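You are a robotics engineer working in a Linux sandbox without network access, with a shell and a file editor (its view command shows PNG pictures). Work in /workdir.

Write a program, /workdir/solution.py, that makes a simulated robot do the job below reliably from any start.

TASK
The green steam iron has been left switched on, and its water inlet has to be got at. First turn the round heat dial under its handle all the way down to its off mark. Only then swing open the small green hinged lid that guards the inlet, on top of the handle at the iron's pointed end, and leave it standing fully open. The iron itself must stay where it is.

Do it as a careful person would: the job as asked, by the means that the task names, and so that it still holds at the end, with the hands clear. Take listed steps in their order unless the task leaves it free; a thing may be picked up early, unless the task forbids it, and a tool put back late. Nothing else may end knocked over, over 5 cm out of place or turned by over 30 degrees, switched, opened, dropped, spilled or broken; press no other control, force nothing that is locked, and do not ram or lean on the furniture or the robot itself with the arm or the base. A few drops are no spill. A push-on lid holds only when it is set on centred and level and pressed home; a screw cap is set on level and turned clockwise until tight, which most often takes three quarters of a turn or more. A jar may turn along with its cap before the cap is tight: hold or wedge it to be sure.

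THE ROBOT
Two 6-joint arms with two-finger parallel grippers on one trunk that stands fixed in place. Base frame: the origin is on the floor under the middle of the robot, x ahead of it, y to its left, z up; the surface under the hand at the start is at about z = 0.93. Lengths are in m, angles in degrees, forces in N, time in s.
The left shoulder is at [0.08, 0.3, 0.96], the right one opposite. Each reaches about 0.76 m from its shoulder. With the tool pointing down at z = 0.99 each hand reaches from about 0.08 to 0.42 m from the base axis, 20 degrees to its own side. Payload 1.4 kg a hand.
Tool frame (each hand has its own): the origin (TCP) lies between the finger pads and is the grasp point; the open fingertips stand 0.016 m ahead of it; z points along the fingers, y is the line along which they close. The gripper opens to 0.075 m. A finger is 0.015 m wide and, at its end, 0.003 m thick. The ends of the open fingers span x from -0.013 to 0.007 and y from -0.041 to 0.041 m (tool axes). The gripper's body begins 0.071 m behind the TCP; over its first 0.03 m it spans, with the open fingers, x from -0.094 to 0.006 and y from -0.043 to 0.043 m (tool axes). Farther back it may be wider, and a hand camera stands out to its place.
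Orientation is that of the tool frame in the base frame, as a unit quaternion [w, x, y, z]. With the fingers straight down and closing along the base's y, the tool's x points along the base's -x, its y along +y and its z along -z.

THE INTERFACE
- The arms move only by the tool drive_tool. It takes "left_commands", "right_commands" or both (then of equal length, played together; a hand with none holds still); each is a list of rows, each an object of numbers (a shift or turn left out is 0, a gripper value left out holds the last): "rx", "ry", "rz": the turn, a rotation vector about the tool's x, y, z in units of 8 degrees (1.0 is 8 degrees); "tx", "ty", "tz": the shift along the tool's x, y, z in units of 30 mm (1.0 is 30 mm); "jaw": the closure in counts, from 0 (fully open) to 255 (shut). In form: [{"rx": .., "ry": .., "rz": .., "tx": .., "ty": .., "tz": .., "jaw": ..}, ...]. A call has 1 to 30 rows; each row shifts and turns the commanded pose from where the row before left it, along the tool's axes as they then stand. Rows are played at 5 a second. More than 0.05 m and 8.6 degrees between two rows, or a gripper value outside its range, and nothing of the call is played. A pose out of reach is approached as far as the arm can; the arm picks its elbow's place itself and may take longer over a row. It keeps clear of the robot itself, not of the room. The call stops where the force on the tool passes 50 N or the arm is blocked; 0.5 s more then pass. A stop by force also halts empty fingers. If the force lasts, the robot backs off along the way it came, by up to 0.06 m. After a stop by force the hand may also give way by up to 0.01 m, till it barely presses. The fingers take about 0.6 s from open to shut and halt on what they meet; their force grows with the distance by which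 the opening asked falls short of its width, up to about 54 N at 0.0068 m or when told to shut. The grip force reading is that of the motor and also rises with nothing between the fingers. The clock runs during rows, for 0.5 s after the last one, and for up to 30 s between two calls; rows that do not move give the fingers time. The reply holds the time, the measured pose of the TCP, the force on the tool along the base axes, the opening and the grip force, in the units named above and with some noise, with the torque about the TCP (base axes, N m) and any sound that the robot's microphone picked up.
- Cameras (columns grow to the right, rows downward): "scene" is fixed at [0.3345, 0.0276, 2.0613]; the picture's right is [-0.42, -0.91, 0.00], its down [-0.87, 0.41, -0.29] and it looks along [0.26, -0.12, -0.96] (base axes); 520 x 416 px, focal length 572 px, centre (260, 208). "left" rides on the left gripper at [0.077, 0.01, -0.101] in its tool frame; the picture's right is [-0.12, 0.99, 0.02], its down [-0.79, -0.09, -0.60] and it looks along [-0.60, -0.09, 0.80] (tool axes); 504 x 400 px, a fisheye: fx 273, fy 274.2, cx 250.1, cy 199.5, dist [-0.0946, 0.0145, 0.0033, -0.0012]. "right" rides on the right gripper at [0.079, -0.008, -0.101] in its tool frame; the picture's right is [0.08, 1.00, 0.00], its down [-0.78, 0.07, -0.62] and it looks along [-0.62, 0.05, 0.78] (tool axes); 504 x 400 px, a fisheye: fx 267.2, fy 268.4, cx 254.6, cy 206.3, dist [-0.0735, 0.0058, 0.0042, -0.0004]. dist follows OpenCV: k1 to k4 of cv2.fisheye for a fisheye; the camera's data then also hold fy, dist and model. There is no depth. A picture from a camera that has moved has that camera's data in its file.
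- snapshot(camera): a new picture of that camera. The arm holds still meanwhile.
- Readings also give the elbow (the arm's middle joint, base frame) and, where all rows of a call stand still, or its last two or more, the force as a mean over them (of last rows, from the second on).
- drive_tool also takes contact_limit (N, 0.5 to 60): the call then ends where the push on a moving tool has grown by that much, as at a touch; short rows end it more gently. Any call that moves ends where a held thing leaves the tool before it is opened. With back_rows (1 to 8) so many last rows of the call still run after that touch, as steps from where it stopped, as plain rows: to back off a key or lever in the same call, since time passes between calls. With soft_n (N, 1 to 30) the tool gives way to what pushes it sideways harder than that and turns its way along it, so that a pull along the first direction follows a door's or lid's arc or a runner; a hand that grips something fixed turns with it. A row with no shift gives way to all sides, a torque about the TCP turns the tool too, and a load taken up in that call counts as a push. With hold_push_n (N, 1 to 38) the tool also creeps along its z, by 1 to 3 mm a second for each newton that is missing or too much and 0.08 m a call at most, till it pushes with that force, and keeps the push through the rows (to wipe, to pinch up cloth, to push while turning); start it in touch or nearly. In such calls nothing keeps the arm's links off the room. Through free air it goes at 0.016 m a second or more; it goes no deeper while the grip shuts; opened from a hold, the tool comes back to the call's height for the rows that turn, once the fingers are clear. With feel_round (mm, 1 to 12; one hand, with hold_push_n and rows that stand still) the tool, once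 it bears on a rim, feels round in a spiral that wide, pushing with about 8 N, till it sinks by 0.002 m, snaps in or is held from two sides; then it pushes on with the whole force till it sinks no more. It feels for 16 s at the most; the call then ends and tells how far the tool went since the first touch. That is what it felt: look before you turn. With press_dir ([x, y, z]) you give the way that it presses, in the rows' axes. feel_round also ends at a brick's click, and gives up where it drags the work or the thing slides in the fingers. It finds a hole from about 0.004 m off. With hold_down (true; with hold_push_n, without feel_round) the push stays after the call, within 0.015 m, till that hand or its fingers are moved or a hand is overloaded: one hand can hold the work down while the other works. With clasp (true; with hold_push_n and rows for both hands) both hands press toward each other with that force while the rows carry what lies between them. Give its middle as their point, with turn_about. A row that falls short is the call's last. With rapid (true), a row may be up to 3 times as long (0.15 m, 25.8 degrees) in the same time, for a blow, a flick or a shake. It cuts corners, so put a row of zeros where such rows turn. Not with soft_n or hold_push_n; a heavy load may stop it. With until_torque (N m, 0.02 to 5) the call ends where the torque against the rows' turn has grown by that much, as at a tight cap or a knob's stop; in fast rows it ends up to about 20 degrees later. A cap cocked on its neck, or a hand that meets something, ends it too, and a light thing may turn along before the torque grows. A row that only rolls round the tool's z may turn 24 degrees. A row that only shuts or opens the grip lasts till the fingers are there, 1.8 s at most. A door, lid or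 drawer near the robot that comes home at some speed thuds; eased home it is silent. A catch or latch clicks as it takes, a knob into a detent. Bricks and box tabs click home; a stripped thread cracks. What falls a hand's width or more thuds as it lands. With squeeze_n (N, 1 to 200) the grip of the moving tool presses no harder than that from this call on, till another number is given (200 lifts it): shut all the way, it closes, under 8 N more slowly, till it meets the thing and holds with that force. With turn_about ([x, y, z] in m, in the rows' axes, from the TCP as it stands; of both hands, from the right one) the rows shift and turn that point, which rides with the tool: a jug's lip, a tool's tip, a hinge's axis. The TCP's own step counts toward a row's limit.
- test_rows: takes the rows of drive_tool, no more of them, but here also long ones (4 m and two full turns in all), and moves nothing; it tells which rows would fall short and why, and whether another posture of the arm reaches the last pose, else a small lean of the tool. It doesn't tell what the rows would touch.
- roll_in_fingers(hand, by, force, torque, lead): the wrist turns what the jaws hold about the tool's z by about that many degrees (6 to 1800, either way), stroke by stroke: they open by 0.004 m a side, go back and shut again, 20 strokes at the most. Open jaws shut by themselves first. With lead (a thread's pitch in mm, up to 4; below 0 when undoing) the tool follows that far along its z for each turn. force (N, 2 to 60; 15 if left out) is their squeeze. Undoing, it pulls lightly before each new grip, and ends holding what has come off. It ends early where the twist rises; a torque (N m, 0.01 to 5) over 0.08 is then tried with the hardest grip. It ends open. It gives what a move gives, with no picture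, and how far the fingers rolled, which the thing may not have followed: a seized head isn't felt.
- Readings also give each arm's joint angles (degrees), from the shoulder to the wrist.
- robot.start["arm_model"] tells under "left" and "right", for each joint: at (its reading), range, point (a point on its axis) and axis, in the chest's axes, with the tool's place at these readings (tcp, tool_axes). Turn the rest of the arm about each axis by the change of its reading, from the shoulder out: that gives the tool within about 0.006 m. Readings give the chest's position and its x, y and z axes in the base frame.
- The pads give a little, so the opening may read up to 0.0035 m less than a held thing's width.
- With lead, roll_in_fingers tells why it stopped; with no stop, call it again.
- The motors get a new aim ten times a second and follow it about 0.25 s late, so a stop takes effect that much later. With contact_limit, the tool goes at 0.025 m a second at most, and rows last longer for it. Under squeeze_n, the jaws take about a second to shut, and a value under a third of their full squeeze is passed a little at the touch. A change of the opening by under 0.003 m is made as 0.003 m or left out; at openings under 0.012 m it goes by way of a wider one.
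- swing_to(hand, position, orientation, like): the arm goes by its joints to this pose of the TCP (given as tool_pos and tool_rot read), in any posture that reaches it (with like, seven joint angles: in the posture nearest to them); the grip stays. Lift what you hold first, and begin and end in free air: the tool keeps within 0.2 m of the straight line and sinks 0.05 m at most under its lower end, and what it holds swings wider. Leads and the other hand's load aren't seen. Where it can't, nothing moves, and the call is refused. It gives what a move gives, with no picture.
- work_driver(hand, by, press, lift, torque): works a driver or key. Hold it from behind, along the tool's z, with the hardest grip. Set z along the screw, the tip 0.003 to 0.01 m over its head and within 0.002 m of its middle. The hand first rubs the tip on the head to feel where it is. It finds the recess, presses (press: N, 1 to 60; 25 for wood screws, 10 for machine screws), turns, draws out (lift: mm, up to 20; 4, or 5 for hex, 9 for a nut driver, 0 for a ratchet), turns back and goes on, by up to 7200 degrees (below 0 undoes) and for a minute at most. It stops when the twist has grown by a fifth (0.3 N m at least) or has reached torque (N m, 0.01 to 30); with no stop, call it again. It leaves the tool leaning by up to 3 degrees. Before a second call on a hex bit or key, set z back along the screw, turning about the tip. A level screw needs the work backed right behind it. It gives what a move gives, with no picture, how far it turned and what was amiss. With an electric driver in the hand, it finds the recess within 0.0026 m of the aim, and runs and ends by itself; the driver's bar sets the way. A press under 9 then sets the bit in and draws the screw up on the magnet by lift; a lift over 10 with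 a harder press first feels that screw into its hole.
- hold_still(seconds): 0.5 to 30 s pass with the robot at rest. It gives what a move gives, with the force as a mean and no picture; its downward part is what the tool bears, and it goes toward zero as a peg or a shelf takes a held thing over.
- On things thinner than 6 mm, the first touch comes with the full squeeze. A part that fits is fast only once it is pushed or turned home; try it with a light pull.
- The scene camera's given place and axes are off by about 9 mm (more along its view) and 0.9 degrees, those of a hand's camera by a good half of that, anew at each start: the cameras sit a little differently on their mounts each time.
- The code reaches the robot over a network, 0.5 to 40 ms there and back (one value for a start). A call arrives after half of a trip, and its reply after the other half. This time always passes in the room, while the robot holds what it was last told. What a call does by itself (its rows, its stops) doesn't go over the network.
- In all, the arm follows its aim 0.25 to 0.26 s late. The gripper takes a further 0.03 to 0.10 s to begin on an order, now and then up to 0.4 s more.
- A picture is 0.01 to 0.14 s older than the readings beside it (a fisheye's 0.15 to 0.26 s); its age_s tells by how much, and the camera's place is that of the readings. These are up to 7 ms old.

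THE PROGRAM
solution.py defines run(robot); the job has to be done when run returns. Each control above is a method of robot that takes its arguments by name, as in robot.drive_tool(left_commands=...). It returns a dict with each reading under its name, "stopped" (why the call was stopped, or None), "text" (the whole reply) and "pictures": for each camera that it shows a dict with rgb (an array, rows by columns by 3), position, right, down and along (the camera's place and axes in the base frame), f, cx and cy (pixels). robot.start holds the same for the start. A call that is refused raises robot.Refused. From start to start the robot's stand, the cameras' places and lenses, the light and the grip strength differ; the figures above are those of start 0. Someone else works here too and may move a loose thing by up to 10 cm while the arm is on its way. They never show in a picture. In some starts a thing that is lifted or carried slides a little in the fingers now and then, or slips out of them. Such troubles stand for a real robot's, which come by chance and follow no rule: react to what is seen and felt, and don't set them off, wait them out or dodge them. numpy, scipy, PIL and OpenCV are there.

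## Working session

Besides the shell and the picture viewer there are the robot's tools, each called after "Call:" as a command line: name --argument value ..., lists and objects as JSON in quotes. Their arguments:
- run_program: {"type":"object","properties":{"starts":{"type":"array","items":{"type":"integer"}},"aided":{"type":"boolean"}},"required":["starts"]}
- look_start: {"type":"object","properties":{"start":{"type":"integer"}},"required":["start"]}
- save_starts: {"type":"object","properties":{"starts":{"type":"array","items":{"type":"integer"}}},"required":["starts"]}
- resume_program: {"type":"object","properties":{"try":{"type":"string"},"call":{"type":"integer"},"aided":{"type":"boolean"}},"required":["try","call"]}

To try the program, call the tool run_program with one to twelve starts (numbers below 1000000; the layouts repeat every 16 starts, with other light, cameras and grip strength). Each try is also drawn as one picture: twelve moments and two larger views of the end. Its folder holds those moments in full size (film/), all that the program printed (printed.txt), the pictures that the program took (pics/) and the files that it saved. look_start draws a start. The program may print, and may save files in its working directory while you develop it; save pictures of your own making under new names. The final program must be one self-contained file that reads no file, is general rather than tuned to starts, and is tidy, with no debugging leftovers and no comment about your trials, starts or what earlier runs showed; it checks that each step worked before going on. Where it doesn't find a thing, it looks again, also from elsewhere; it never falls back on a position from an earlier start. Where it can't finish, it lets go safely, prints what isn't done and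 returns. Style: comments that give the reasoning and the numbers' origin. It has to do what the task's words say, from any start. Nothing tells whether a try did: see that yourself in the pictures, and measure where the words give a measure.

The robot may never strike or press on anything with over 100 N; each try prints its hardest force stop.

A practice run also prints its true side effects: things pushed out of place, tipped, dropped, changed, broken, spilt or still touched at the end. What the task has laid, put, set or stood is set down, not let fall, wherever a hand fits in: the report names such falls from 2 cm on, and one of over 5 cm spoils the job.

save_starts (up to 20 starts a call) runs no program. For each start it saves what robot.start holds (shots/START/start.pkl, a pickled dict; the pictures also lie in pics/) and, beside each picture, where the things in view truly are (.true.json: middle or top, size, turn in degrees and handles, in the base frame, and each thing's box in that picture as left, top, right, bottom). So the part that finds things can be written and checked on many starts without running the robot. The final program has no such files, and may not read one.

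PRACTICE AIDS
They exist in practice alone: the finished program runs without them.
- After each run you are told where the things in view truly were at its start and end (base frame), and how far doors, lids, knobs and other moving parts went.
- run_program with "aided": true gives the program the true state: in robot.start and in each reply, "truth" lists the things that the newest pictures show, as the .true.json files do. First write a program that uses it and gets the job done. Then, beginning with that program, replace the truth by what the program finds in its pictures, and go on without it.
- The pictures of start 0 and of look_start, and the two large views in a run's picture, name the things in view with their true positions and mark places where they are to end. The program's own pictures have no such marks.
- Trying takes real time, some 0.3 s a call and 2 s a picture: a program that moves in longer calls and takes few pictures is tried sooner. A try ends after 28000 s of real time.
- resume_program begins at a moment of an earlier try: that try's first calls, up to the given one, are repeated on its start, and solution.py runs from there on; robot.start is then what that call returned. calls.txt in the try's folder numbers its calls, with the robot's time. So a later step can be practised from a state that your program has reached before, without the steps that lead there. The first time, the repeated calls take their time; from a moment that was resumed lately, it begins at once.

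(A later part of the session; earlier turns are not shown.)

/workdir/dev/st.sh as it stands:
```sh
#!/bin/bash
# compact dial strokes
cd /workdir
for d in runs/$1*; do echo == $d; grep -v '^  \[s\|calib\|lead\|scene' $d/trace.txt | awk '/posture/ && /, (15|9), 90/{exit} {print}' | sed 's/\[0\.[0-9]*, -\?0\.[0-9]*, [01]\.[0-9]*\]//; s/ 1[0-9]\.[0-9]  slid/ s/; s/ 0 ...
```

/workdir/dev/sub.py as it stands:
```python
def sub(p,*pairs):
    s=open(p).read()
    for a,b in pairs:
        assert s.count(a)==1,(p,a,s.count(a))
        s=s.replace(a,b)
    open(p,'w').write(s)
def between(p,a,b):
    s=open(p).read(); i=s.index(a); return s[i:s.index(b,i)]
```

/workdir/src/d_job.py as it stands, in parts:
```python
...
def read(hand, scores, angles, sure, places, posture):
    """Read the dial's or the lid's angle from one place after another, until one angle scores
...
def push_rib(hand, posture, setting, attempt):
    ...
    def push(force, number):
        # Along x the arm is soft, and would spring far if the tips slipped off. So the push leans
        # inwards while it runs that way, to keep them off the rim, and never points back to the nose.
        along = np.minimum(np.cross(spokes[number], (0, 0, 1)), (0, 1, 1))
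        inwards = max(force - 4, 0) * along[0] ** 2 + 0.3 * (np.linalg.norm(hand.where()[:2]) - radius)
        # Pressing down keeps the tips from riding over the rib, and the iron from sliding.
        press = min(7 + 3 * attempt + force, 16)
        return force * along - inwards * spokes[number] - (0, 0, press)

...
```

```bash
cd /workdir && dev/st.sh 039_start200; dev/st.sh 039_start1105
```

```text
== runs/039_start2002
 posture {'side': 'right', 'posture': (95, 23, 90)}
 read {'angle': np.int64(90), 'score': 0.283, 'truth': [90.0, 15.0]}
 f 0.0 0/58 [ 1.6 -25.4 7.6] F [ 3.5 -5.8 7.5] 90.0 s [-1.2 0.3 2.3]
 f 1.2 0/58 [ 1.5 -25.4 7.5] F [ 3.8 -2.6 8.6] 90.0 s [-1.4 0.2 2.8]
 f 2.2 0/58 [ 1.3 -25.2 7.5] F [ 4.2 -3.2 10.2] 89.9 s [-1.6 -0. 2.4]
 f 3.2 1/58 [ 1.1 -25.1 7.5] F [ 4.2 -1.7 10.6] 89.9 s [-1.7 -0.2 2.4]
 f 4.0 2/58 [ -0. -24.8 7.5] F [ 5.5 -1.6 12.1] 89.9 s [-1.9 -0.3 2.4]
 f 4.8 4/58 [ -1.9 -24.3 7.5] F [ 7. -4.2 11.4] 89.8 s [-2. -0.4 2.9]
 f 5.2 5/58 [ -3.3 -24.1 7.5] F [ 7.9 -7.7 11.9] 89.8 s [-1.9 0. 2.5]
 f 6.0 5/58 [ -3.2 -24. 7.5] F [ 7.9 -6.4 13.9] 89.7 s [-2.2 -0.1 2.7]
 f 7.0 5/58 [ -3.3 -24. 7.5] F [ 7.9 -6.8 15.7] 89.5 s [-2.1 -0.3 3.3]
 f 8.0 5/58 [ -3.4 -24. 7.5] F [ 7. -7.3 15.7] 89.4 s [-2. -0.2 3.6]
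 f 9.0 6/58 [ -3.5 -24. 7.5] F [ 9. -7.5 16.6] 89.3 s [-2.2 -0.3 3.5]
 f 9.8 6/58 [ -3.4 -23.9 7.6] F [ 11.2 -12.1 16.6] 89.2 s [-2.4 -0.3 3.3]
 f 10.8 6/58 [ -3.7 -23.8 7.4] F [ 10. -10.9 16.4] 88.7 s [-2.3 -0.2 3.3]
 f 11.8 6/58 [ -3.7 -23.8 7.5] F [ 10.9 -11.6 16.5] 88.5 s [-2.1 0.1 2.9]
 f 12.8 6/58 [ -4. -23.7 7.5] F [ 12.5 -13.4 16.5] 87.8 s [-2.2 0.1 2.9]
 f 13.8 18/58 [-14.8 -20.2 7.6] F [ 8.7 -8.1 14.2] 65.0 s [-1.1 0. 3.1]
 f 6.9 22/58 [-17.7 -18.1 7.5] F [ 6.8 -8.4 14.7] 58.4 s [-1. 0.1 3.1]
 f 6.9 27/58 [-20.4 -14.5 7.6] F [ 5.3 -8.5 14. ] 49.4 s [-1. 0.2 3.2]
 f 6.6 30/58 [-22.4 -11.4 7.5] F [ 4.3 -9.3 13.6] 42.4 s [0. 0.8 3. ]
 f 6.9 34/58 [-23.8 -7.9 7.6] F [ 4.1 -10.8 14.7] 35.0 s [-0.4 0.4 3.1]
 f 6.9 37/58 [-25. -5.1 7.5] F [ 3.2 -13.1 14. ] 27.7 s [-0.2 0.4 3.1]
 f 7.1 39/58 [-25.3 -3.9 7.5] F [ 2.1 -11.9 16.2] 24.4 s [-0.1 0.7 3.1]
 f 7.6 41/58 [-25.6 -1.4 7.5] F [ 0.6 -11.1 16. ] 17.7 s [0.1 0.9 3.3]
 f 8.1 44/58 [-25.6 0.9 7.5] F [ 0.2 -11.4 15.9] 11.6 s [0. 0.5 3.4]
 f 8.4 48/58 [-24.1 5.1 7.5] F [ 0.3 -12.8 15.7] -0.0 s [-0.6 0.8 3.4]
 f 8.4 48/58 [-24.2 5.1 7.5] F [ 2.8 -13.7 17.3] -0.0 s [-0.5 1. 3.4]
 f 9.4 48/58 [-24.2 5.2 7.4] F [ 1.7 -13. 16.9] -0.0 s [-0.4 1. 3.5]
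 read {'angle': np.int64(1), 'score': 0.293, 'truth': [0.0, 14.7]}
== runs/039_start2006
 posture {'side': 'right', 'posture': (95, 23, 90)}
 read {'angle': np.int64(90), 'score': 0.292, 'truth': [90.0, 15.0]}
 f 0.0 0/58 [ 3.1 -25.4 7.9] F [ 3.9 -3.6 7.1] 90.0 s [-0.9 0.4 1.9]
 f 1.0 0/58 [ 2.4 -24.8 7.8] F [ 3.7 -4.6 8.4] 90.0 s [-1.4 0.3 2.2]
 f 2.0 0/58 [ 1.6 -24.3 7.8] F [ 4.2 -3. 9. ] 90.0 s [-1.5 -0.1 2.1]
 f 3.0 1/58 [ 0.9 -24.3 7.9] F [3.3 0.3 9.8] 89.9 s [-1.6 -0.3 1.8]
 f 3.8 4/58 [ -2.4 -25.4 7.9] F [ 4.8 -0.4 11.5] 89.9 s [-1.5 -0.2 1.7]
 f 4.0 5/58 [ -3.4 -25.2 7.9] F [ 6.8 -5.7 12.1] 89.8 s [-1.6 -0.1 1.9]
 f 4.8 5/58 [ -3.4 -25.1 7.8] F [ 8.1 -6.8 12.2] 89.7 s [-1.8 -0. 2. ]
 f 5.8 6/58 [ -3.6 -25.2 7.8] F [ 8.3 -8.6 13.2] 89.5 s [-1.7 0. 2. ]
 f 6.5 6/58 [ -3.7 -25.1 7.8] F [ 8.9 -7.7 15.6] 89.2 s [-1.9 0. 2. ]
 f 7.5 6/58 [ -3.9 -25. 7.8] F [ 7.9 -8.2 15.5] 88.8 s [-1.9 -0.1 2.3]
 f 8.5 6/58 [ -4. -25. 7.9] F [ 10.3 -10.4 16. ] 88.5 s [-1.9 -0.1 2.5]
 f 9.5 6/58 [ -4. -25. 7.9] F [ 8.5 -9.9 17.3] 88.4 s [-2.1 -0. 2.5]
 f 10.5 7/58 [ -4.6 -24.6 7.9] F [ 9.6 -10.4 16.4] 86.7 s [-2.3 0.2 2.5]
 f 11.2 15/58 [-11.9 -22.4 7.8] F [ 6.7 -8.4 14.4] 70.3 s [-1.8 0.2 2.6]
 f 5.6 19/58 [-16.2 -20.2 7.8] F [ 5.1 -6.2 13.2] 62.0 s [-1.7 0.2 2.2]
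 f 5.6 22/58 [-18.2 -18.4 7.8] F [ 4.6 -8.6 12.8] 56.8 s [-1.5 0.4 2.3]
 f 5.9 26/58 [-20.7 -15.4 7.8] F [ 3.7 -7.7 12. ] 49.6 s [-1.4 0.4 2.3]
 f 5.9 30/58 [-23.4 -11.9 7.7] F [ 3.6 -8.1 12.3] 42.0 s [0.3 1.3 2.3]
 f 5.9 33/58 [-24.7 -9.3 7.7] F [ 3.3 -9.3 13.2] 36.7 s [-0.4 1. 2.1]
 f 6.1 36/58 [-25.5 -7.1 7.7] F [ 1.9 -9.3 13.9] 31.2 s [-0.4 1. 2. ]
 f 6.4 39/58 [-26.3 -4.1 7.9] F [ 2.4 -11.8 13.7] 22.9 s [-0.1 1.4 2.3]
 f 6.6 42/58 [-26.6 -1.2 7.7] F [ 1.9 -12.8 13.7] 15.3 s [0. 1.4 2.2]
 f 6.9 47/58 [-25.4 4.4 7.8] F [-0.7 -8.4 13.8] -0.0 s [-0.1 1.2 2.7]
 f 6.6 47/58 [-25.5 4.5 7.6] F [ 2.2 -13.6 14.5] -0.0 s [-0.1 1.4 2.6]
 f 7.6 47/58 [-25.4 4.5 7.7] F [ 2.6 -13.7 17. ] -0.0 s [-0.3 1.7 2.6]
 read {'angle': np.int64(1), 'score': 0.297, 'truth': [0.0, 14.8]}
== runs/039_start1105
 posture {'side': 'right', 'posture': (95, 23, 90)}
 read {'angle': np.int64(90), 'score': 0.282, 'truth': [90.0, 15.0]}
 f 0.0 1/58 [ 1.3 -26.5 8.2] F [ 5.7 -5.2 7.4] 90.0 s [-1.4 0.4 1.6]
 f 1.0 1/58 [ 1.1 -26.3 8.2] F [ 6.5 -5.2 9.6] 90.0 s [-1.9 0.1 1.9]
 f 2.0 1/58 [ 0.4 -25.8 8.2] F [ 4.7 -3.5 10.8] 89.9 s [-2.1 0.2 2.1]
 f 3.0 2/58 [ 0.1 -25.6 8.2] F [ 5.4 -2. 11.9] 89.9 s [-2.2 0. 1.8]
 f 3.8 3/58 [ -1. -25.2 8.2] F [ 6.8 -4.7 12. ] 89.8 s [-1.9 -0.2 1.3]
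 f 4.5 4/58 [ -2. -24.8 8.2] F [ 6.2 -3.5 13.5] 89.8 s [-2.5 -0.4 1.3]
 f 5.2 6/58 [ -3.8 -24.2 8.2] F [ 9.5 -6.7 15.2] 89.5 s [-2.2 -0.4 1.2]
 f 5.8 6/58 [ -3.7 -24.2 8.2] F [10. -7.8 14.4] 89.5 s [-2.3 -0.3 1.2]
 f 6.8 6/58 [ -3.9 -24.1 8.1] F [10.8 -9.2 16.4] 89.4 s [-2.4 -0.2 1.3]
 f 7.8 6/58 [ -3.9 -24.1 8.1] F [ 9.7 -9.3 16.7] 89.3 s [-2.5 -0.2 1.4]
 f 8.8 6/58 [ -4. -24.1 8.1] F [ 9. -7.9 17.1] 89.2 s [-2.5 0.2 1.5]
 f 9.8 6/58 [ -4. -24. 8.1] F [ 12.7 -11.5 18. ] 89.0 s [-2.6 0.2 1.3]
 f 10.8 6/58 [ -4.1 -24. 8.2] F [ 11.8 -12.7 17.9] 88.7 s [-2.6 0.3 1.1]
 f 11.8 6/58 [ -4.2 -24. 8.2] F [ 11.7 -13.3 17.4] 88.5 s [-2.4 0.2 1.2]
 f 12.8 7/58 [ -4.4 -23.9 8.1] F [ 10.1 -12.6 19.2] 88.1 s [-2.3 0.3 1.6]
 f 13.5 7/58 [ -4.6 -23.9 8.2] F [ 12.8 -15.2 18.1] 87.5 s [-2.3 0.4 1.4]
 f 14.5 10/58 [ -7. -22.5 8.1] F [ 10.3 -13.2 16.6] 80.4 s [-2.3 0.5 1.6]
 f 14.8 15/58 [-11.5 -20.6 8.1] F [ 8.1 -12. 15.7] 69.6 s [-1.7 0.3 1.1]
 f 14.5 21/58 [-16.2 -17.3 8.2] F [ 6.6 -11.2 15.6] 57.6 s [-1.4 0.4 1.3]
 f 14.0 27/58 [-19.9 -13.7 8.1] F [ 6.3 -11.4 15.8] 47.3 s [-1.6 0.4 1.4]
 f 13.5 33/58 [-22.8 -8.4 8.1] F [ 2.8 -11.8 16.5] 35.7 s [-1.4 0.6 1.5]
 f 13.0 38/58 [-24. -4.8 8.1] F [ 2.7 -11.9 16.6] 26.3 s [-1.1 1. 1.7]
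 f 12.8 42/58 [-24.4 -0.6 8. ] F [ 2.1 -15.2 16.3] 15.4 s [-0.7 1.4 1.5]
 f 12.8 48/58 [-23.1 5. 8.1] F [ 0.6 -13.4 17.3] -0.0 s [-1.1 1.3 2. ]
 f 12.2 48/58 [-23.1 5.1 7.9] F [ 3. -17.2 17.6] -0.0 s [-1.1 1.5 2. ]
 f 13.2 48/58 [-23.1 5.1 8. ] F [ 2.4 -17.2 18.1] -0.0 s [-1. 1.6 1.9]
 read {'angle': np.int64(0), 'score': 0.29, 'truth': [0.0, 14.8]}
```

```bash
cd /workdir && cat > dev/mk_replay.py <<'P'
import pickle,sys
L=pickle.load(open('runs/%s/log.pkl'%sys.argv[1],'rb'))['log']
calls=[l for l in L if l[0]!='sight']
first,last=int(sys.argv[2]),int(sys.argv[3])
C=[(n,calls[n-1][1]) for n in range(first+1,last+1) if calls[n-1][0]=='drive_tool']
open('solution.py','w').write('C=%r\n'%C+'''
def run(robot):
    for i,(n,k) in enumerate(C):
        %s
        o=robot.drive_tool(**k)
        T={t['name']:t for t in robot.snapshot(camera='right')['truth']}
        print(n,o['stopped'],o['right_tool_pos'],o['right_wrist_force'],o['right_moment'],o['right_gripper_width'],o['right_grip_force'],T['iron heat dial']['now'],T['iron heat dial']['pivot'])
'''%sys.argv[4])
P
python3 dev/mk_replay.py 038_start2006 51 55 "k['squeeze_n']=4"
```

```text
(no output)
```

Call:
resume_program --try "038_start2006" --call 51 --aided true

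```text
start 2006: the program ran to its end; ended at 71 s after 8 calls; force stops 0; side effects: iron was pushed out of place; iron is still touched; picture: runs/040_start2006/film.png
truly, at the start (base frame, m): iron heat dial middle [0.677, -0.048, 0.987], turned to 90.0 degrees (shut 0.0, open 270.0); iron filler lid middle [0.673, -0.156, 1.031], turned to 15.0 degrees (shut 0.0, open 85.0); measuring jug middle [0.457, -0.495, 0.998], turned 163.0 degrees; mobile phone middle [0.495, 0.59, 0.927], turned -132.0 degrees
truly, at the end (base frame, m): iron heat dial middle [0.618, -0.1, 0.987], turned to 65.5 degrees (shut 0.0, open 270.0); iron filler lid middle [0.605, -0.207, 1.031], turned to 14.0 degrees (shut 0.0, open 85.0); iron steam button middle [0.613, -0.139, 1.05], slid to -0.0 (shut 0.0, open 0.005); steam iron middle [0.616, -0.118, 0.987], turned -97.0 degrees; iron spray button middle [0.61, -0.167, 1.044], slid to -0.0 (shut 0.0, open 0.005); mobile phone middle [0.495, 0.59, 0.927], turned -132.0 degrees; measuring jug middle [0.457, -0.495, 0.998], turned 163.0 degrees; flap pocket middle [0.824, -0.433, 0.928], its own corners [[0.724, -0.252, 0.924], [0.621, -0.398, 0.924], [0.883, -0.601, 0.926], [1.002, -0.432, 0.928]], 100% lying open
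truly, parts that move: iron heat dial turns from 0 (shut) to 270 (open) degrees: 90 at the start, 65.5 to 90 on the way, 65.5 at the end; iron filler lid turns from 0 (shut) to 85 (open) degrees: 15 at the start, 14 to 15 on the way, 14 at the end; iron steam button slides from 0 (shut) to 5 (open) mm: -0 at the start, -0 to -0 on the way, -0 at the end; iron spray button slides from 0 (shut) to 5 (open) mm: -0 at the start, -0 to -0 on the way, -0 at the end
52 None [0.6371, -0.0031, 0.9892] [-5.5, -3.7, -0.5] [1.25, 0.6, 0.23] 0.0 48.4 65.5 [0.67, -0.035, 0.989]
53 None [0.6364, -0.0017, 0.9916] [1.9, -0.4, -4.1] [1.25, 0.53, 0.13] 0.0 48.3 65.5 [0.669, -0.034, 0.992]
54 None [0.5984, -0.0507, 0.9937] [5.3, 4.6, -3.1] [1.25, 0.47, -0.06] 0.0 49.4 65.5 [0.63, -0.079, 0.995]
55 None [0.5961, -0.0744, 1.0267] [0.9, 0.3, -2.5] [0.04, 0.14, 0.05] 0.0 42.1 65.5 [0.618, -0.101, 0.985]
```

```bash
cd /workdir && python3 dev/mk_replay.py 038_start2006 51 55 "k['right_commands'][0]['jaw']=243"
```

```text
(no output)
```

Call:
resume_program --try "038_start2006" --call 51 --aided true

```text
start 2006: the program ran to its end; ended at 71 s after 8 calls; force stops 0; side effects: none; picture: runs/041_start2006/film.png
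truly, at the start (base frame, m): iron heat dial middle [0.677, -0.048, 0.987], turned to 90.0 degrees (shut 0.0, open 270.0); iron filler lid middle [0.673, -0.156, 1.031], turned to 15.0 degrees (shut 0.0, open 85.0); measuring jug middle [0.457, -0.495, 0.998], turned 163.0 degrees; mobile phone middle [0.495, 0.59, 0.927], turned -132.0 degrees
truly, at the end (base frame, m): iron heat dial middle [0.663, -0.025, 0.987], turned to 66.1 degrees (shut 0.0, open 270.0); iron filler lid middle [0.638, -0.129, 1.031], turned to 12.8 degrees (shut 0.0, open 85.0); iron spray button middle [0.647, -0.091, 1.044], slid to -0.0 (shut 0.0, open 0.005); iron steam button middle [0.654, -0.063, 1.05], slid to -0.0 (shut 0.0, open 0.005); steam iron middle [0.659, -0.042, 0.987], turned -104.0 degrees; mobile phone middle [0.495, 0.59, 0.927], turned -132.0 degrees; flap pocket middle [0.824, -0.433, 0.928], its own corners [[0.724, -0.252, 0.924], [0.621, -0.398, 0.924], [0.883, -0.601, 0.926], [1.002, -0.432, 0.928]], 100% lying open; measuring jug middle [0.457, -0.495, 0.998], turned 163.0 degrees
truly, parts that move: iron heat dial turns from 0 (shut) to 270 (open) degrees: 90 at the start, 65.5 to 90 on the way, 66.1 at the end; iron filler lid turns from 0 (shut) to 85 (open) degrees: 15 at the start, 12.8 to 15 on the way, 12.8 at the end; iron steam button slides from 0 (shut) to 5 (open) mm: -0 at the start, -0 to -0 on the way, -0 at the end; iron spray button slides from 0 (shut) to 5 (open) mm: -0 at the start, -0 to -0 on the way, -0 at the end
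52 None [0.6349, 0.0001, 0.9909] [-4.1, -0.4, 0.5] [0.04, 0.01, 0.0] 0.0041 0.3 65.6 [0.663, -0.026, 0.985]
53 None [0.6337, -0.0016, 0.9958] [1.8, 1.3, -2.1] [0.02, 0.03, 0.08] 0.004 0.1 65.6 [0.663, -0.026, 0.985]
54 None [0.6049, -0.0647, 1.0065] [4.2, 2.9, -0.5] [-0.03, 0.05, -0.04] 0.004 0.1 66.1 [0.663, -0.026, 0.985]
55 None [0.6003, -0.0756, 1.0368] [-0.3, 0.1, -3.2] [0.04, -0.09, -0.03] 0.004 0.1 66.1 [0.663, -0.026, 0.985]
```

```bash
cd /workdir && python3 dev/mk_replay.py 038_start2006 5 55 "k.update({'squeeze_n':5} if i==0 else {})"; sed -i 's/        print(n,/        if n<12 or n>40: print(n,/' solution.py
```

```text
(no output)
```

Call:
resume_program --try "038_start2006" --call 5 --aided true

```text
start 2006: the program ran to its end; ended at 69 s after 56 calls; force stops 0; side effects: none; picture: runs/042_start2006/film.png
truly, at the start (base frame, m): iron heat dial middle [0.677, -0.048, 0.987], turned to 90.0 degrees (shut 0.0, open 270.0); iron filler lid middle [0.673, -0.156, 1.031], turned to 15.0 degrees (shut 0.0, open 85.0); measuring jug middle [0.457, -0.495, 0.998], turned 163.0 degrees; mobile phone middle [0.495, 0.59, 0.927], turned -132.0 degrees
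truly, at the end (base frame, m): iron heat dial middle [0.678, -0.047, 0.987], turned to 65.4 degrees (shut 0.0, open 270.0); iron filler lid middle [0.673, -0.154, 1.031], turned to 14.9 degrees (shut 0.0, open 85.0); iron steam button middle [0.676, -0.085, 1.05], slid to -0.0 (shut 0.0, open 0.005); iron spray button middle [0.675, -0.114, 1.044], slid to -0.0 (shut 0.0, open 0.005); steam iron middle [0.677, -0.064, 0.987], turned -93.0 degrees; mobile phone middle [0.495, 0.59, 0.927], turned -132.0 degrees; flap pocket middle [0.824, -0.433, 0.928], its own corners [[0.724, -0.252, 0.924], [0.621, -0.398, 0.924], [0.883, -0.601, 0.926], [1.002, -0.432, 0.928]], 100% lying open; measuring jug middle [0.457, -0.495, 0.998], turned 163.0 degrees
truly, parts that move: iron heat dial turns from 0 (shut) to 270 (open) degrees: 90 at the start, 65.4 to 90 on the way, 65.4 at the end; iron filler lid turns from 0 (shut) to 85 (open) degrees: 15 at the start, 14.9 to 15 on the way, 14.9 at the end; iron steam button slides from 0 (shut) to 5 (open) mm: -0 at the start, -0 to -0 on the way, -0 at the end; iron spray button slides from 0 (shut) to 5 (open) mm: -0 at the start, -0 to -0 on the way, -0 at the end
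6 None [0.4486, -0.0773, 1.2052] [0.3, -0.1, 1.4] [0.01, 0.04, 0.04] 0.0 42.3 90.0 [0.677, -0.049, 0.985]
9 None [0.5191, -0.0221, 1.0885] [-1.5, -2.8, -1.3] [-0.05, 0.1, 0.09] 0.0 41.8 90.0 [0.677, -0.049, 0.985]
11 None [0.5365, -0.0891, 1.0929] [2.0, 1.7, 0.1] [-0.09, -0.01, 0.0] 0.0 42.0 90.0 [0.677, -0.049, 0.985]
42 None [0.644, -0.0438, 0.9863] [-6.2, -10.0, 17.5] [0.03, -0.24, -0.13] 0.0 42.1 89.3 [0.677, -0.049, 0.985]
44 None [0.6438, -0.0433, 0.9863] [-6.4, -9.7, 17.3] [-0.05, -0.22, -0.01] 0.0 41.3 89.2 [0.677, -0.049, 0.985]
46 None [0.6439, -0.0426, 0.9864] [-9.6, -12.4, 15.6] [0.08, -0.34, -0.11] 0.0 41.6 88.5 [0.677, -0.049, 0.985]
48 None [0.6441, -0.0421, 0.9865] [-10.6, -11.8, 16.1] [0.02, -0.37, -0.23] 0.0 42.0 87.8 [0.677, -0.049, 0.985]
50 None [0.6256, 0.0049, 0.9756] [-2.3, -1.6, 13.4] [-0.06, -0.22, -0.03] 0.0 42.0 65.4 [0.677, -0.047, 0.985]
52 None [0.6377, -0.0103, 0.9871] [-3.6, -1.9, -0.5] [0.01, 0.03, 0.04] 0.0 42.4 65.4 [0.678, -0.047, 0.985]
53 None [0.6366, -0.0102, 0.9933] [-0.9, -0.7, -2.3] [0.03, -0.05, 0.04] 0.0 41.7 65.4 [0.678, -0.047, 0.985]
54 None [0.6047, -0.0648, 1.006] [4.0, 2.2, -0.1] [0.01, 0.06, -0.02] 0.0 42.4 65.4 [0.678, -0.047, 0.985]
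55 None [0.5999, -0.076, 1.0373] [-0.5, 0.9, -3.2] [0.04, -0.08, -0.07] 0.0 42.0 65.4 [0.678, -0.047, 0.985]
```

```bash
cd /workdir && cat > solution.py <<'P'
def run(robot):
    for j in (254,253,252,251,250,248):
        robot.drive_tool(right_commands=[{'jaw':0}]+[{}]*4,left_commands=[{'jaw':0}]+[{}]*4)
        o=robot.drive_tool(right_commands=[{'jaw':j}]+[{}]*4,left_commands=[{'jaw':j}]+[{}]*4)
        print(j,o['right_gripper_width'],o['right_grip_force'],o['left_gripper_width'],o['left_grip_force'])
P
```

```text
(no output)
```

Call:
run_program --starts '[2006,2002]' --aided true

```text
start 2006: the program ran to its end; ended at 23 s after 12 calls; force stops 0; side effects: none; picture: runs/043_start2006/film.png
truly, at the start (base frame, m): iron heat dial middle [0.677, -0.048, 0.987], turned to 90.0 degrees (shut 0.0, open 270.0); iron filler lid middle [0.673, -0.156, 1.031], turned to 15.0 degrees (shut 0.0, open 85.0); measuring jug middle [0.457, -0.495, 0.998], turned 163.0 degrees; mobile phone middle [0.495, 0.59, 0.927], turned -132.0 degrees
truly, at the end (base frame, m): iron heat dial middle [0.677, -0.048, 0.987], turned to 90.0 degrees (shut 0.0, open 270.0); iron filler lid middle [0.673, -0.156, 1.031], turned to 15.0 degrees (shut 0.0, open 85.0); measuring jug middle [0.457, -0.495, 0.998], turned 163.0 degrees; mobile phone middle [0.495, 0.59, 0.927], turned -132.0 degrees
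truly, parts that move: iron heat dial turns from 0 (shut) to 270 (open) degrees: 90 at the start, 90 to 90 on the way, 90 at the end; iron filler lid turns from 0 (shut) to 85 (open) degrees: 15 at the start, 15 to 15 on the way, 15 at the end
254 0.0 37.2 0.0 42.5
253 0.0 38.5 0.0 38.6
252 0.0 38.4 0.0 42.0
251 0.0 38.7 0.0 42.7
250 0.0009 0.0 0.0016 0.1
248 0.0031 0.1 0.0016 0.0

start 2002: the program ran to its end; ended at 23 s after 12 calls; force stops 0; side effects: none; picture: runs/043_start2002/film.png
truly, at the start (base frame, m): iron heat dial middle [0.715, -0.021, 0.971], turned to 90.0 degrees (shut 0.0, open 270.0); iron filler lid middle [0.712, -0.127, 1.015], turned to 15.0 degrees (shut 0.0, open 85.0); measuring jug middle [0.515, -0.431, 0.982], turned 137.0 degrees; mobile phone middle [0.474, 0.621, 0.912], turned -88.0 degrees
truly, at the end (base frame, m): iron heat dial middle [0.715, -0.021, 0.971], turned to 90.0 degrees (shut 0.0, open 270.0); iron filler lid middle [0.712, -0.127, 1.015], turned to 15.0 degrees (shut 0.0, open 85.0); measuring jug middle [0.515, -0.431, 0.982], turned 137.0 degrees; mobile phone middle [0.474, 0.621, 0.912], turned -88.0 degrees
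truly, parts that move: iron heat dial turns from 0 (shut) to 270 (open) degrees: 90 at the start, 90 to 90 on the way, 90 at the end; iron filler lid turns from 0 (shut) to 85 (open) degrees: 15 at the start, 15 to 15 on the way, 15 at the end
254 0.0 41.9 0.0 36.2
253 0.0 41.2 0.0 41.3
252 0.0 37.4 0.0 37.8
251 0.0 41.2 0.0 38.0
250 0.0019 0.0 0.0019 0.1
248 0.0009 0.0 0.0015 0.1
```

```bash
cd /workdir && python3 - <<'P'
import pickle
L=pickle.load(open('/workdir/runs/038_start2002/log.pkl','rb'))['log']
calls=[l for l in L if l[0]!='sight']
for n in range(52,64):
    o=calls[n-1][2]
    if calls[n-1][0]!='drive_tool': continue
    T={t['name']:t for t in o.get('truth') or []}
    print(n,o.get('t'),len(calls[n-1][1].get('right_commands',[])),*[o.get('right_'+k) for k in ('tool_pos','wrist_force','moment','gripper_width','grip_force','joint angles')],T.get('iron heat dial',{}).get('pivot'))
print(calls[55][2]['text'][:600])
import numpy as np
print(np.round([list(r.values()) for r in calls[55][1]['right_commands']],2))
P
grep -h "force stops" runs/037_start2002/* 2>/dev/null | head -3; cat runs/037_start2002/printed.txt
```

```text
52 58.1 3 [0.6806, -0.01, 0.9655] [-12.4, -13.9, 16.4] [0.0, -0.38, -0.26] 0.0 35.7 [26.5, 49.3, 0.0, 67.1, 1.6, 110.6, 96.0] [0.715, -0.021, 0.969]
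54 59.5 3 [0.6796, 0.0067, 0.9657] [-3.0, -9.1, 13.5] [-0.1, -0.43, -0.29] 0.0 36.0 [27.2, 50.4, 0.0, 66.8, -1.1, 108.4, 95.8] [0.715, -0.021, 0.969]
56 60.8 11 [0.6486, 0.0384, 0.9102] [1.7, -3.7, 2.4] [1.33, 1.91, 0.92] 0.0003 2.1 [27.7, 53.5, 0.0, 67.7, 3.7, 95.8, 103.4] [0.748, -0.022, 0.969]
57 66.5 26 [0.6387, 0.0596, 0.9733] [-0.7, -1.4, -1.5] [0.13, 0.05, 0.08] 0.0 0.0 [35.9, 48.5, 0.0, 69.2, -2.6, 121.1, 90.9] [0.748, -0.022, 0.969]
58 68.3 6 [0.6376, 0.0585, 0.9753] [1.3, 0.5, -1.6] [0.07, -0.07, 0.03] 0.0 0.0 [36.0, 48.4, 0.0, 68.0, -0.3, 121.7, 90.6] [0.748, -0.022, 0.969]
59 71.6 14 [0.6372, -0.0256, 1.0002] [3.5, 3.0, 0.2] [-0.01, 0.12, -0.05] 0.0 0.1 [28.2, 36.1, 0.0, 83.9, -5.6, 115.1, 87.4] [0.748, -0.022, 0.969]
60 78.4 30 [0.3929, -0.1715, 1.2232] [-4.6, -2.2, -7.9] [0.02, -0.13, -0.05] 0.0 0.1 [29.8, 7.2, 0.0, 46.8, 79.7, 109.9, 4.0] [0.748, -0.022, 0.969]
61 79.9 9 [0.3303, -0.2229, 1.2405] [1.8, 1.7, 3.5] [0.04, 0.03, 0.07] 0.0 0.1 [27.4, -3.9, 0.0, 51.2, 87.2, 111.7, 7.7] [0.748, -0.022, 0.969]
63 87.0 20 [0.4998, 0.0016, 1.1732] [-2.5, -2.3, -0.4] [0.13, -0.06, 0.01] 0.0 0.1 [40.7, 41.3, 0.0, 15.9, 68.0, 110.2, -0.8] [0.748, -0.022, 0.969]
t: 60.8
left_tool_pos: [0.307, 0.2976, 0.8846]
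left_tool_rot: [0.003, 0.005, 1.0, -0.004]
left_wrist_force: [-1.3, -0.1, 0.3]
left_moment: [0.0, 0.01, 0.01]
left_gripper_width: 0.075
left_grip_force: 0.1
left_joint angles: [0.4, 7.9, 0.0, 118.3, 53.4, 89.6, -0.3]
left_elbow: [0.1159, 0.2999, 1.221]
right_tool_pos: [0.6486, 0.0384, 0.9102]
right_tool_rot: [0.232, 0.562, 0.685, 0.402]
right_wrist_force: [1.7, -3.7, 2.4]
right_moment: [1.33, 1.91, 0.92]
right_gripper_width: 0.0003
right_grip_force: 2.1
right_joint angles: [27.7, 53.5, 0.0, 67.7, 3.7, 95.8, 103.4]
right_elbow: [0.2659, -0.1919, 1.
[[-0.25  0.06  0.07  0.   -0.17  0.04]
 [-0.25  0.05  0.07  0.   -0.17  0.04]
 [-0.25  0.05  0.07  0.   -0.17  0.04]
 [-0.25  0.05  0.07  0.   -0.17  0.04]
 [-0.25  0.05  0.08  0.   -0.17  0.04]
 [-0.25  0.05  0.08  0.01 -0.17  0.04]
 [-0.25  0.05  0.08  0.01 -0.17  0.04]
 [-0.25  0.05  0.08  0.01 -0.17  0.04]
 [-0.32  0.06  0.11  0.01 -0.19  0.06]
 [ 0.   -0.   -0.   -0.   -0.   -0.  ]
 [ 0.    0.   -0.   -0.   -0.   -0.  ]]
The dial isn't off, so the lid was left alone: the iron slides away sooner than its part gives.
```

```bash
cd /workdir && python3 dev/mk_replay.py 038_start2006 52 55 "i or robot.drive_tool(right_commands=[{'jaw':243}]+[{}]*4)"
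```

```text
(no output)
```

Call:
resume_program --try "038_start2006" --call 52 --aided true

```text
start 2006: the program ran to its end; ended at 73 s after 7 calls; force stops 0; side effects: iron was pushed out of place; iron is still touched; picture: runs/044_start2006/film.png
truly, at the start (base frame, m): iron heat dial middle [0.677, -0.048, 0.987], turned to 90.0 degrees (shut 0.0, open 270.0); iron filler lid middle [0.673, -0.156, 1.031], turned to 15.0 degrees (shut 0.0, open 85.0); measuring jug middle [0.457, -0.495, 0.998], turned 163.0 degrees; mobile phone middle [0.495, 0.59, 0.927], turned -132.0 degrees
truly, at the end (base frame, m): iron heat dial middle [0.632, -0.059, 0.987], turned to 67.3 degrees (shut 0.0, open 270.0); iron filler lid middle [0.579, -0.152, 1.03], turned to 11.8 degrees (shut 0.0, open 85.0); iron steam button middle [0.613, -0.092, 1.05], slid to -0.0 (shut 0.0, open 0.005); iron spray button middle [0.599, -0.118, 1.044], slid to -0.0 (shut 0.0, open 0.005); steam iron middle [0.623, -0.074, 0.987], turned -120.0 degrees; mobile phone middle [0.495, 0.59, 0.927], turned -132.0 degrees; measuring jug middle [0.457, -0.495, 0.998], turned 163.0 degrees
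truly, parts that move: iron heat dial turns from 0 (shut) to 270 (open) degrees: 90 at the start, 65.5 to 90 on the way, 67.3 at the end; iron filler lid turns from 0 (shut) to 85 (open) degrees: 15 at the start, 11.8 to 15 on the way, 11.8 at the end; iron steam button slides from 0 (shut) to 5 (open) mm: -0 at the start, -0 to -0 on the way, -0 at the end; iron spray button slides from 0 (shut) to 5 (open) mm: -0 at the start, -0 to -0 on the way, -0 at the end
53 None [0.6378, -0.0019, 0.9982] [1.7, -0.3, -3.6] [1.31, 0.51, -0.03] 0.004 0.1 65.6 [0.665, -0.033, 0.999]
54 None [0.6029, -0.0633, 1.0078] [3.8, 2.3, 0.2] [0.02, 0.09, 0.0] 0.004 0.0 67.3 [0.632, -0.059, 0.985]
55 None [0.5945, -0.0704, 1.0217] [-1.5, 1.8, -4.0] [0.0, -0.02, -0.08] 0.0039 0.1 67.3 [0.632, -0.059, 0.985]
```

```bash
cd /workdir && python3 - <<'P'
exec(open('dev/sub.py').read())
sub('src/d_job.py',
("inwards = max(force - 4, 0) * along[0] ** 2 +","inwards = 1.3 * max(force - 4, 0) * along[0] ** 2 +"))
P
cat src/*.py dev/hook.py > solution.py; cat dev/paths.py
```

```text
import sys,glob,re,numpy as np,cv2
S=[]
for r in sys.argv[1:]:
  for f in sorted(glob.glob('runs/%s*/trace.txt'%r)):
    cur=[]
    for l in open(f):
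        m=re.match(r'\s+f ([\d.]+) (\d+)/\d+ off \d+ \[([^\]]*)\] F \[([^\]]*)\] (\S+)',l)
        if m and float(m[3].split()[0])<60: cur.append([float(m[1]),*map(float,m[3].split()),*map(float,m[4].split()),float(m[5]) if m[5][0] in '-0123456789' else np.nan])
        elif cur: S.append((f.split('/')[1],np.array(cur))); break
S.sort(key=lambda s:-s[1][s[1][:,7]>20,0].max())
S=S[:24]; ims=[]
for n,a in S:
    im=np.full((280,260,3),255,np.uint8); P=lambda x,y:(int(200+5*x),int(90-5*y))
    for r,c in ((34,0),(27,200),(21,200)): cv2.circle(im,P(0,0),5*r,(c,c,c),1)
    for p,q in zip(a,a[1:]): cv2.line(im,P(*p[1:3]),P(*q[1:3]),(255,0,0),1)
    for p in a: cv2.circle(im,P(*p[1:3]),2,(0,0,255) if p[7]>.5 else (0,160,0),-1)
    cv2.putText(im,'%s %.1fN'%(n.replace('start',''),a[a[:,7]>20,0].max()),(4,16),0,.55,(0,0,0),1); ims.append(im)
while len(ims)%6: ims.append(ims[0]*0)
cv2.imwrite('m0.png',np.vstack([np.hstack(ims[i:i+6]) for i in range(0,len(ims),6)]))
```

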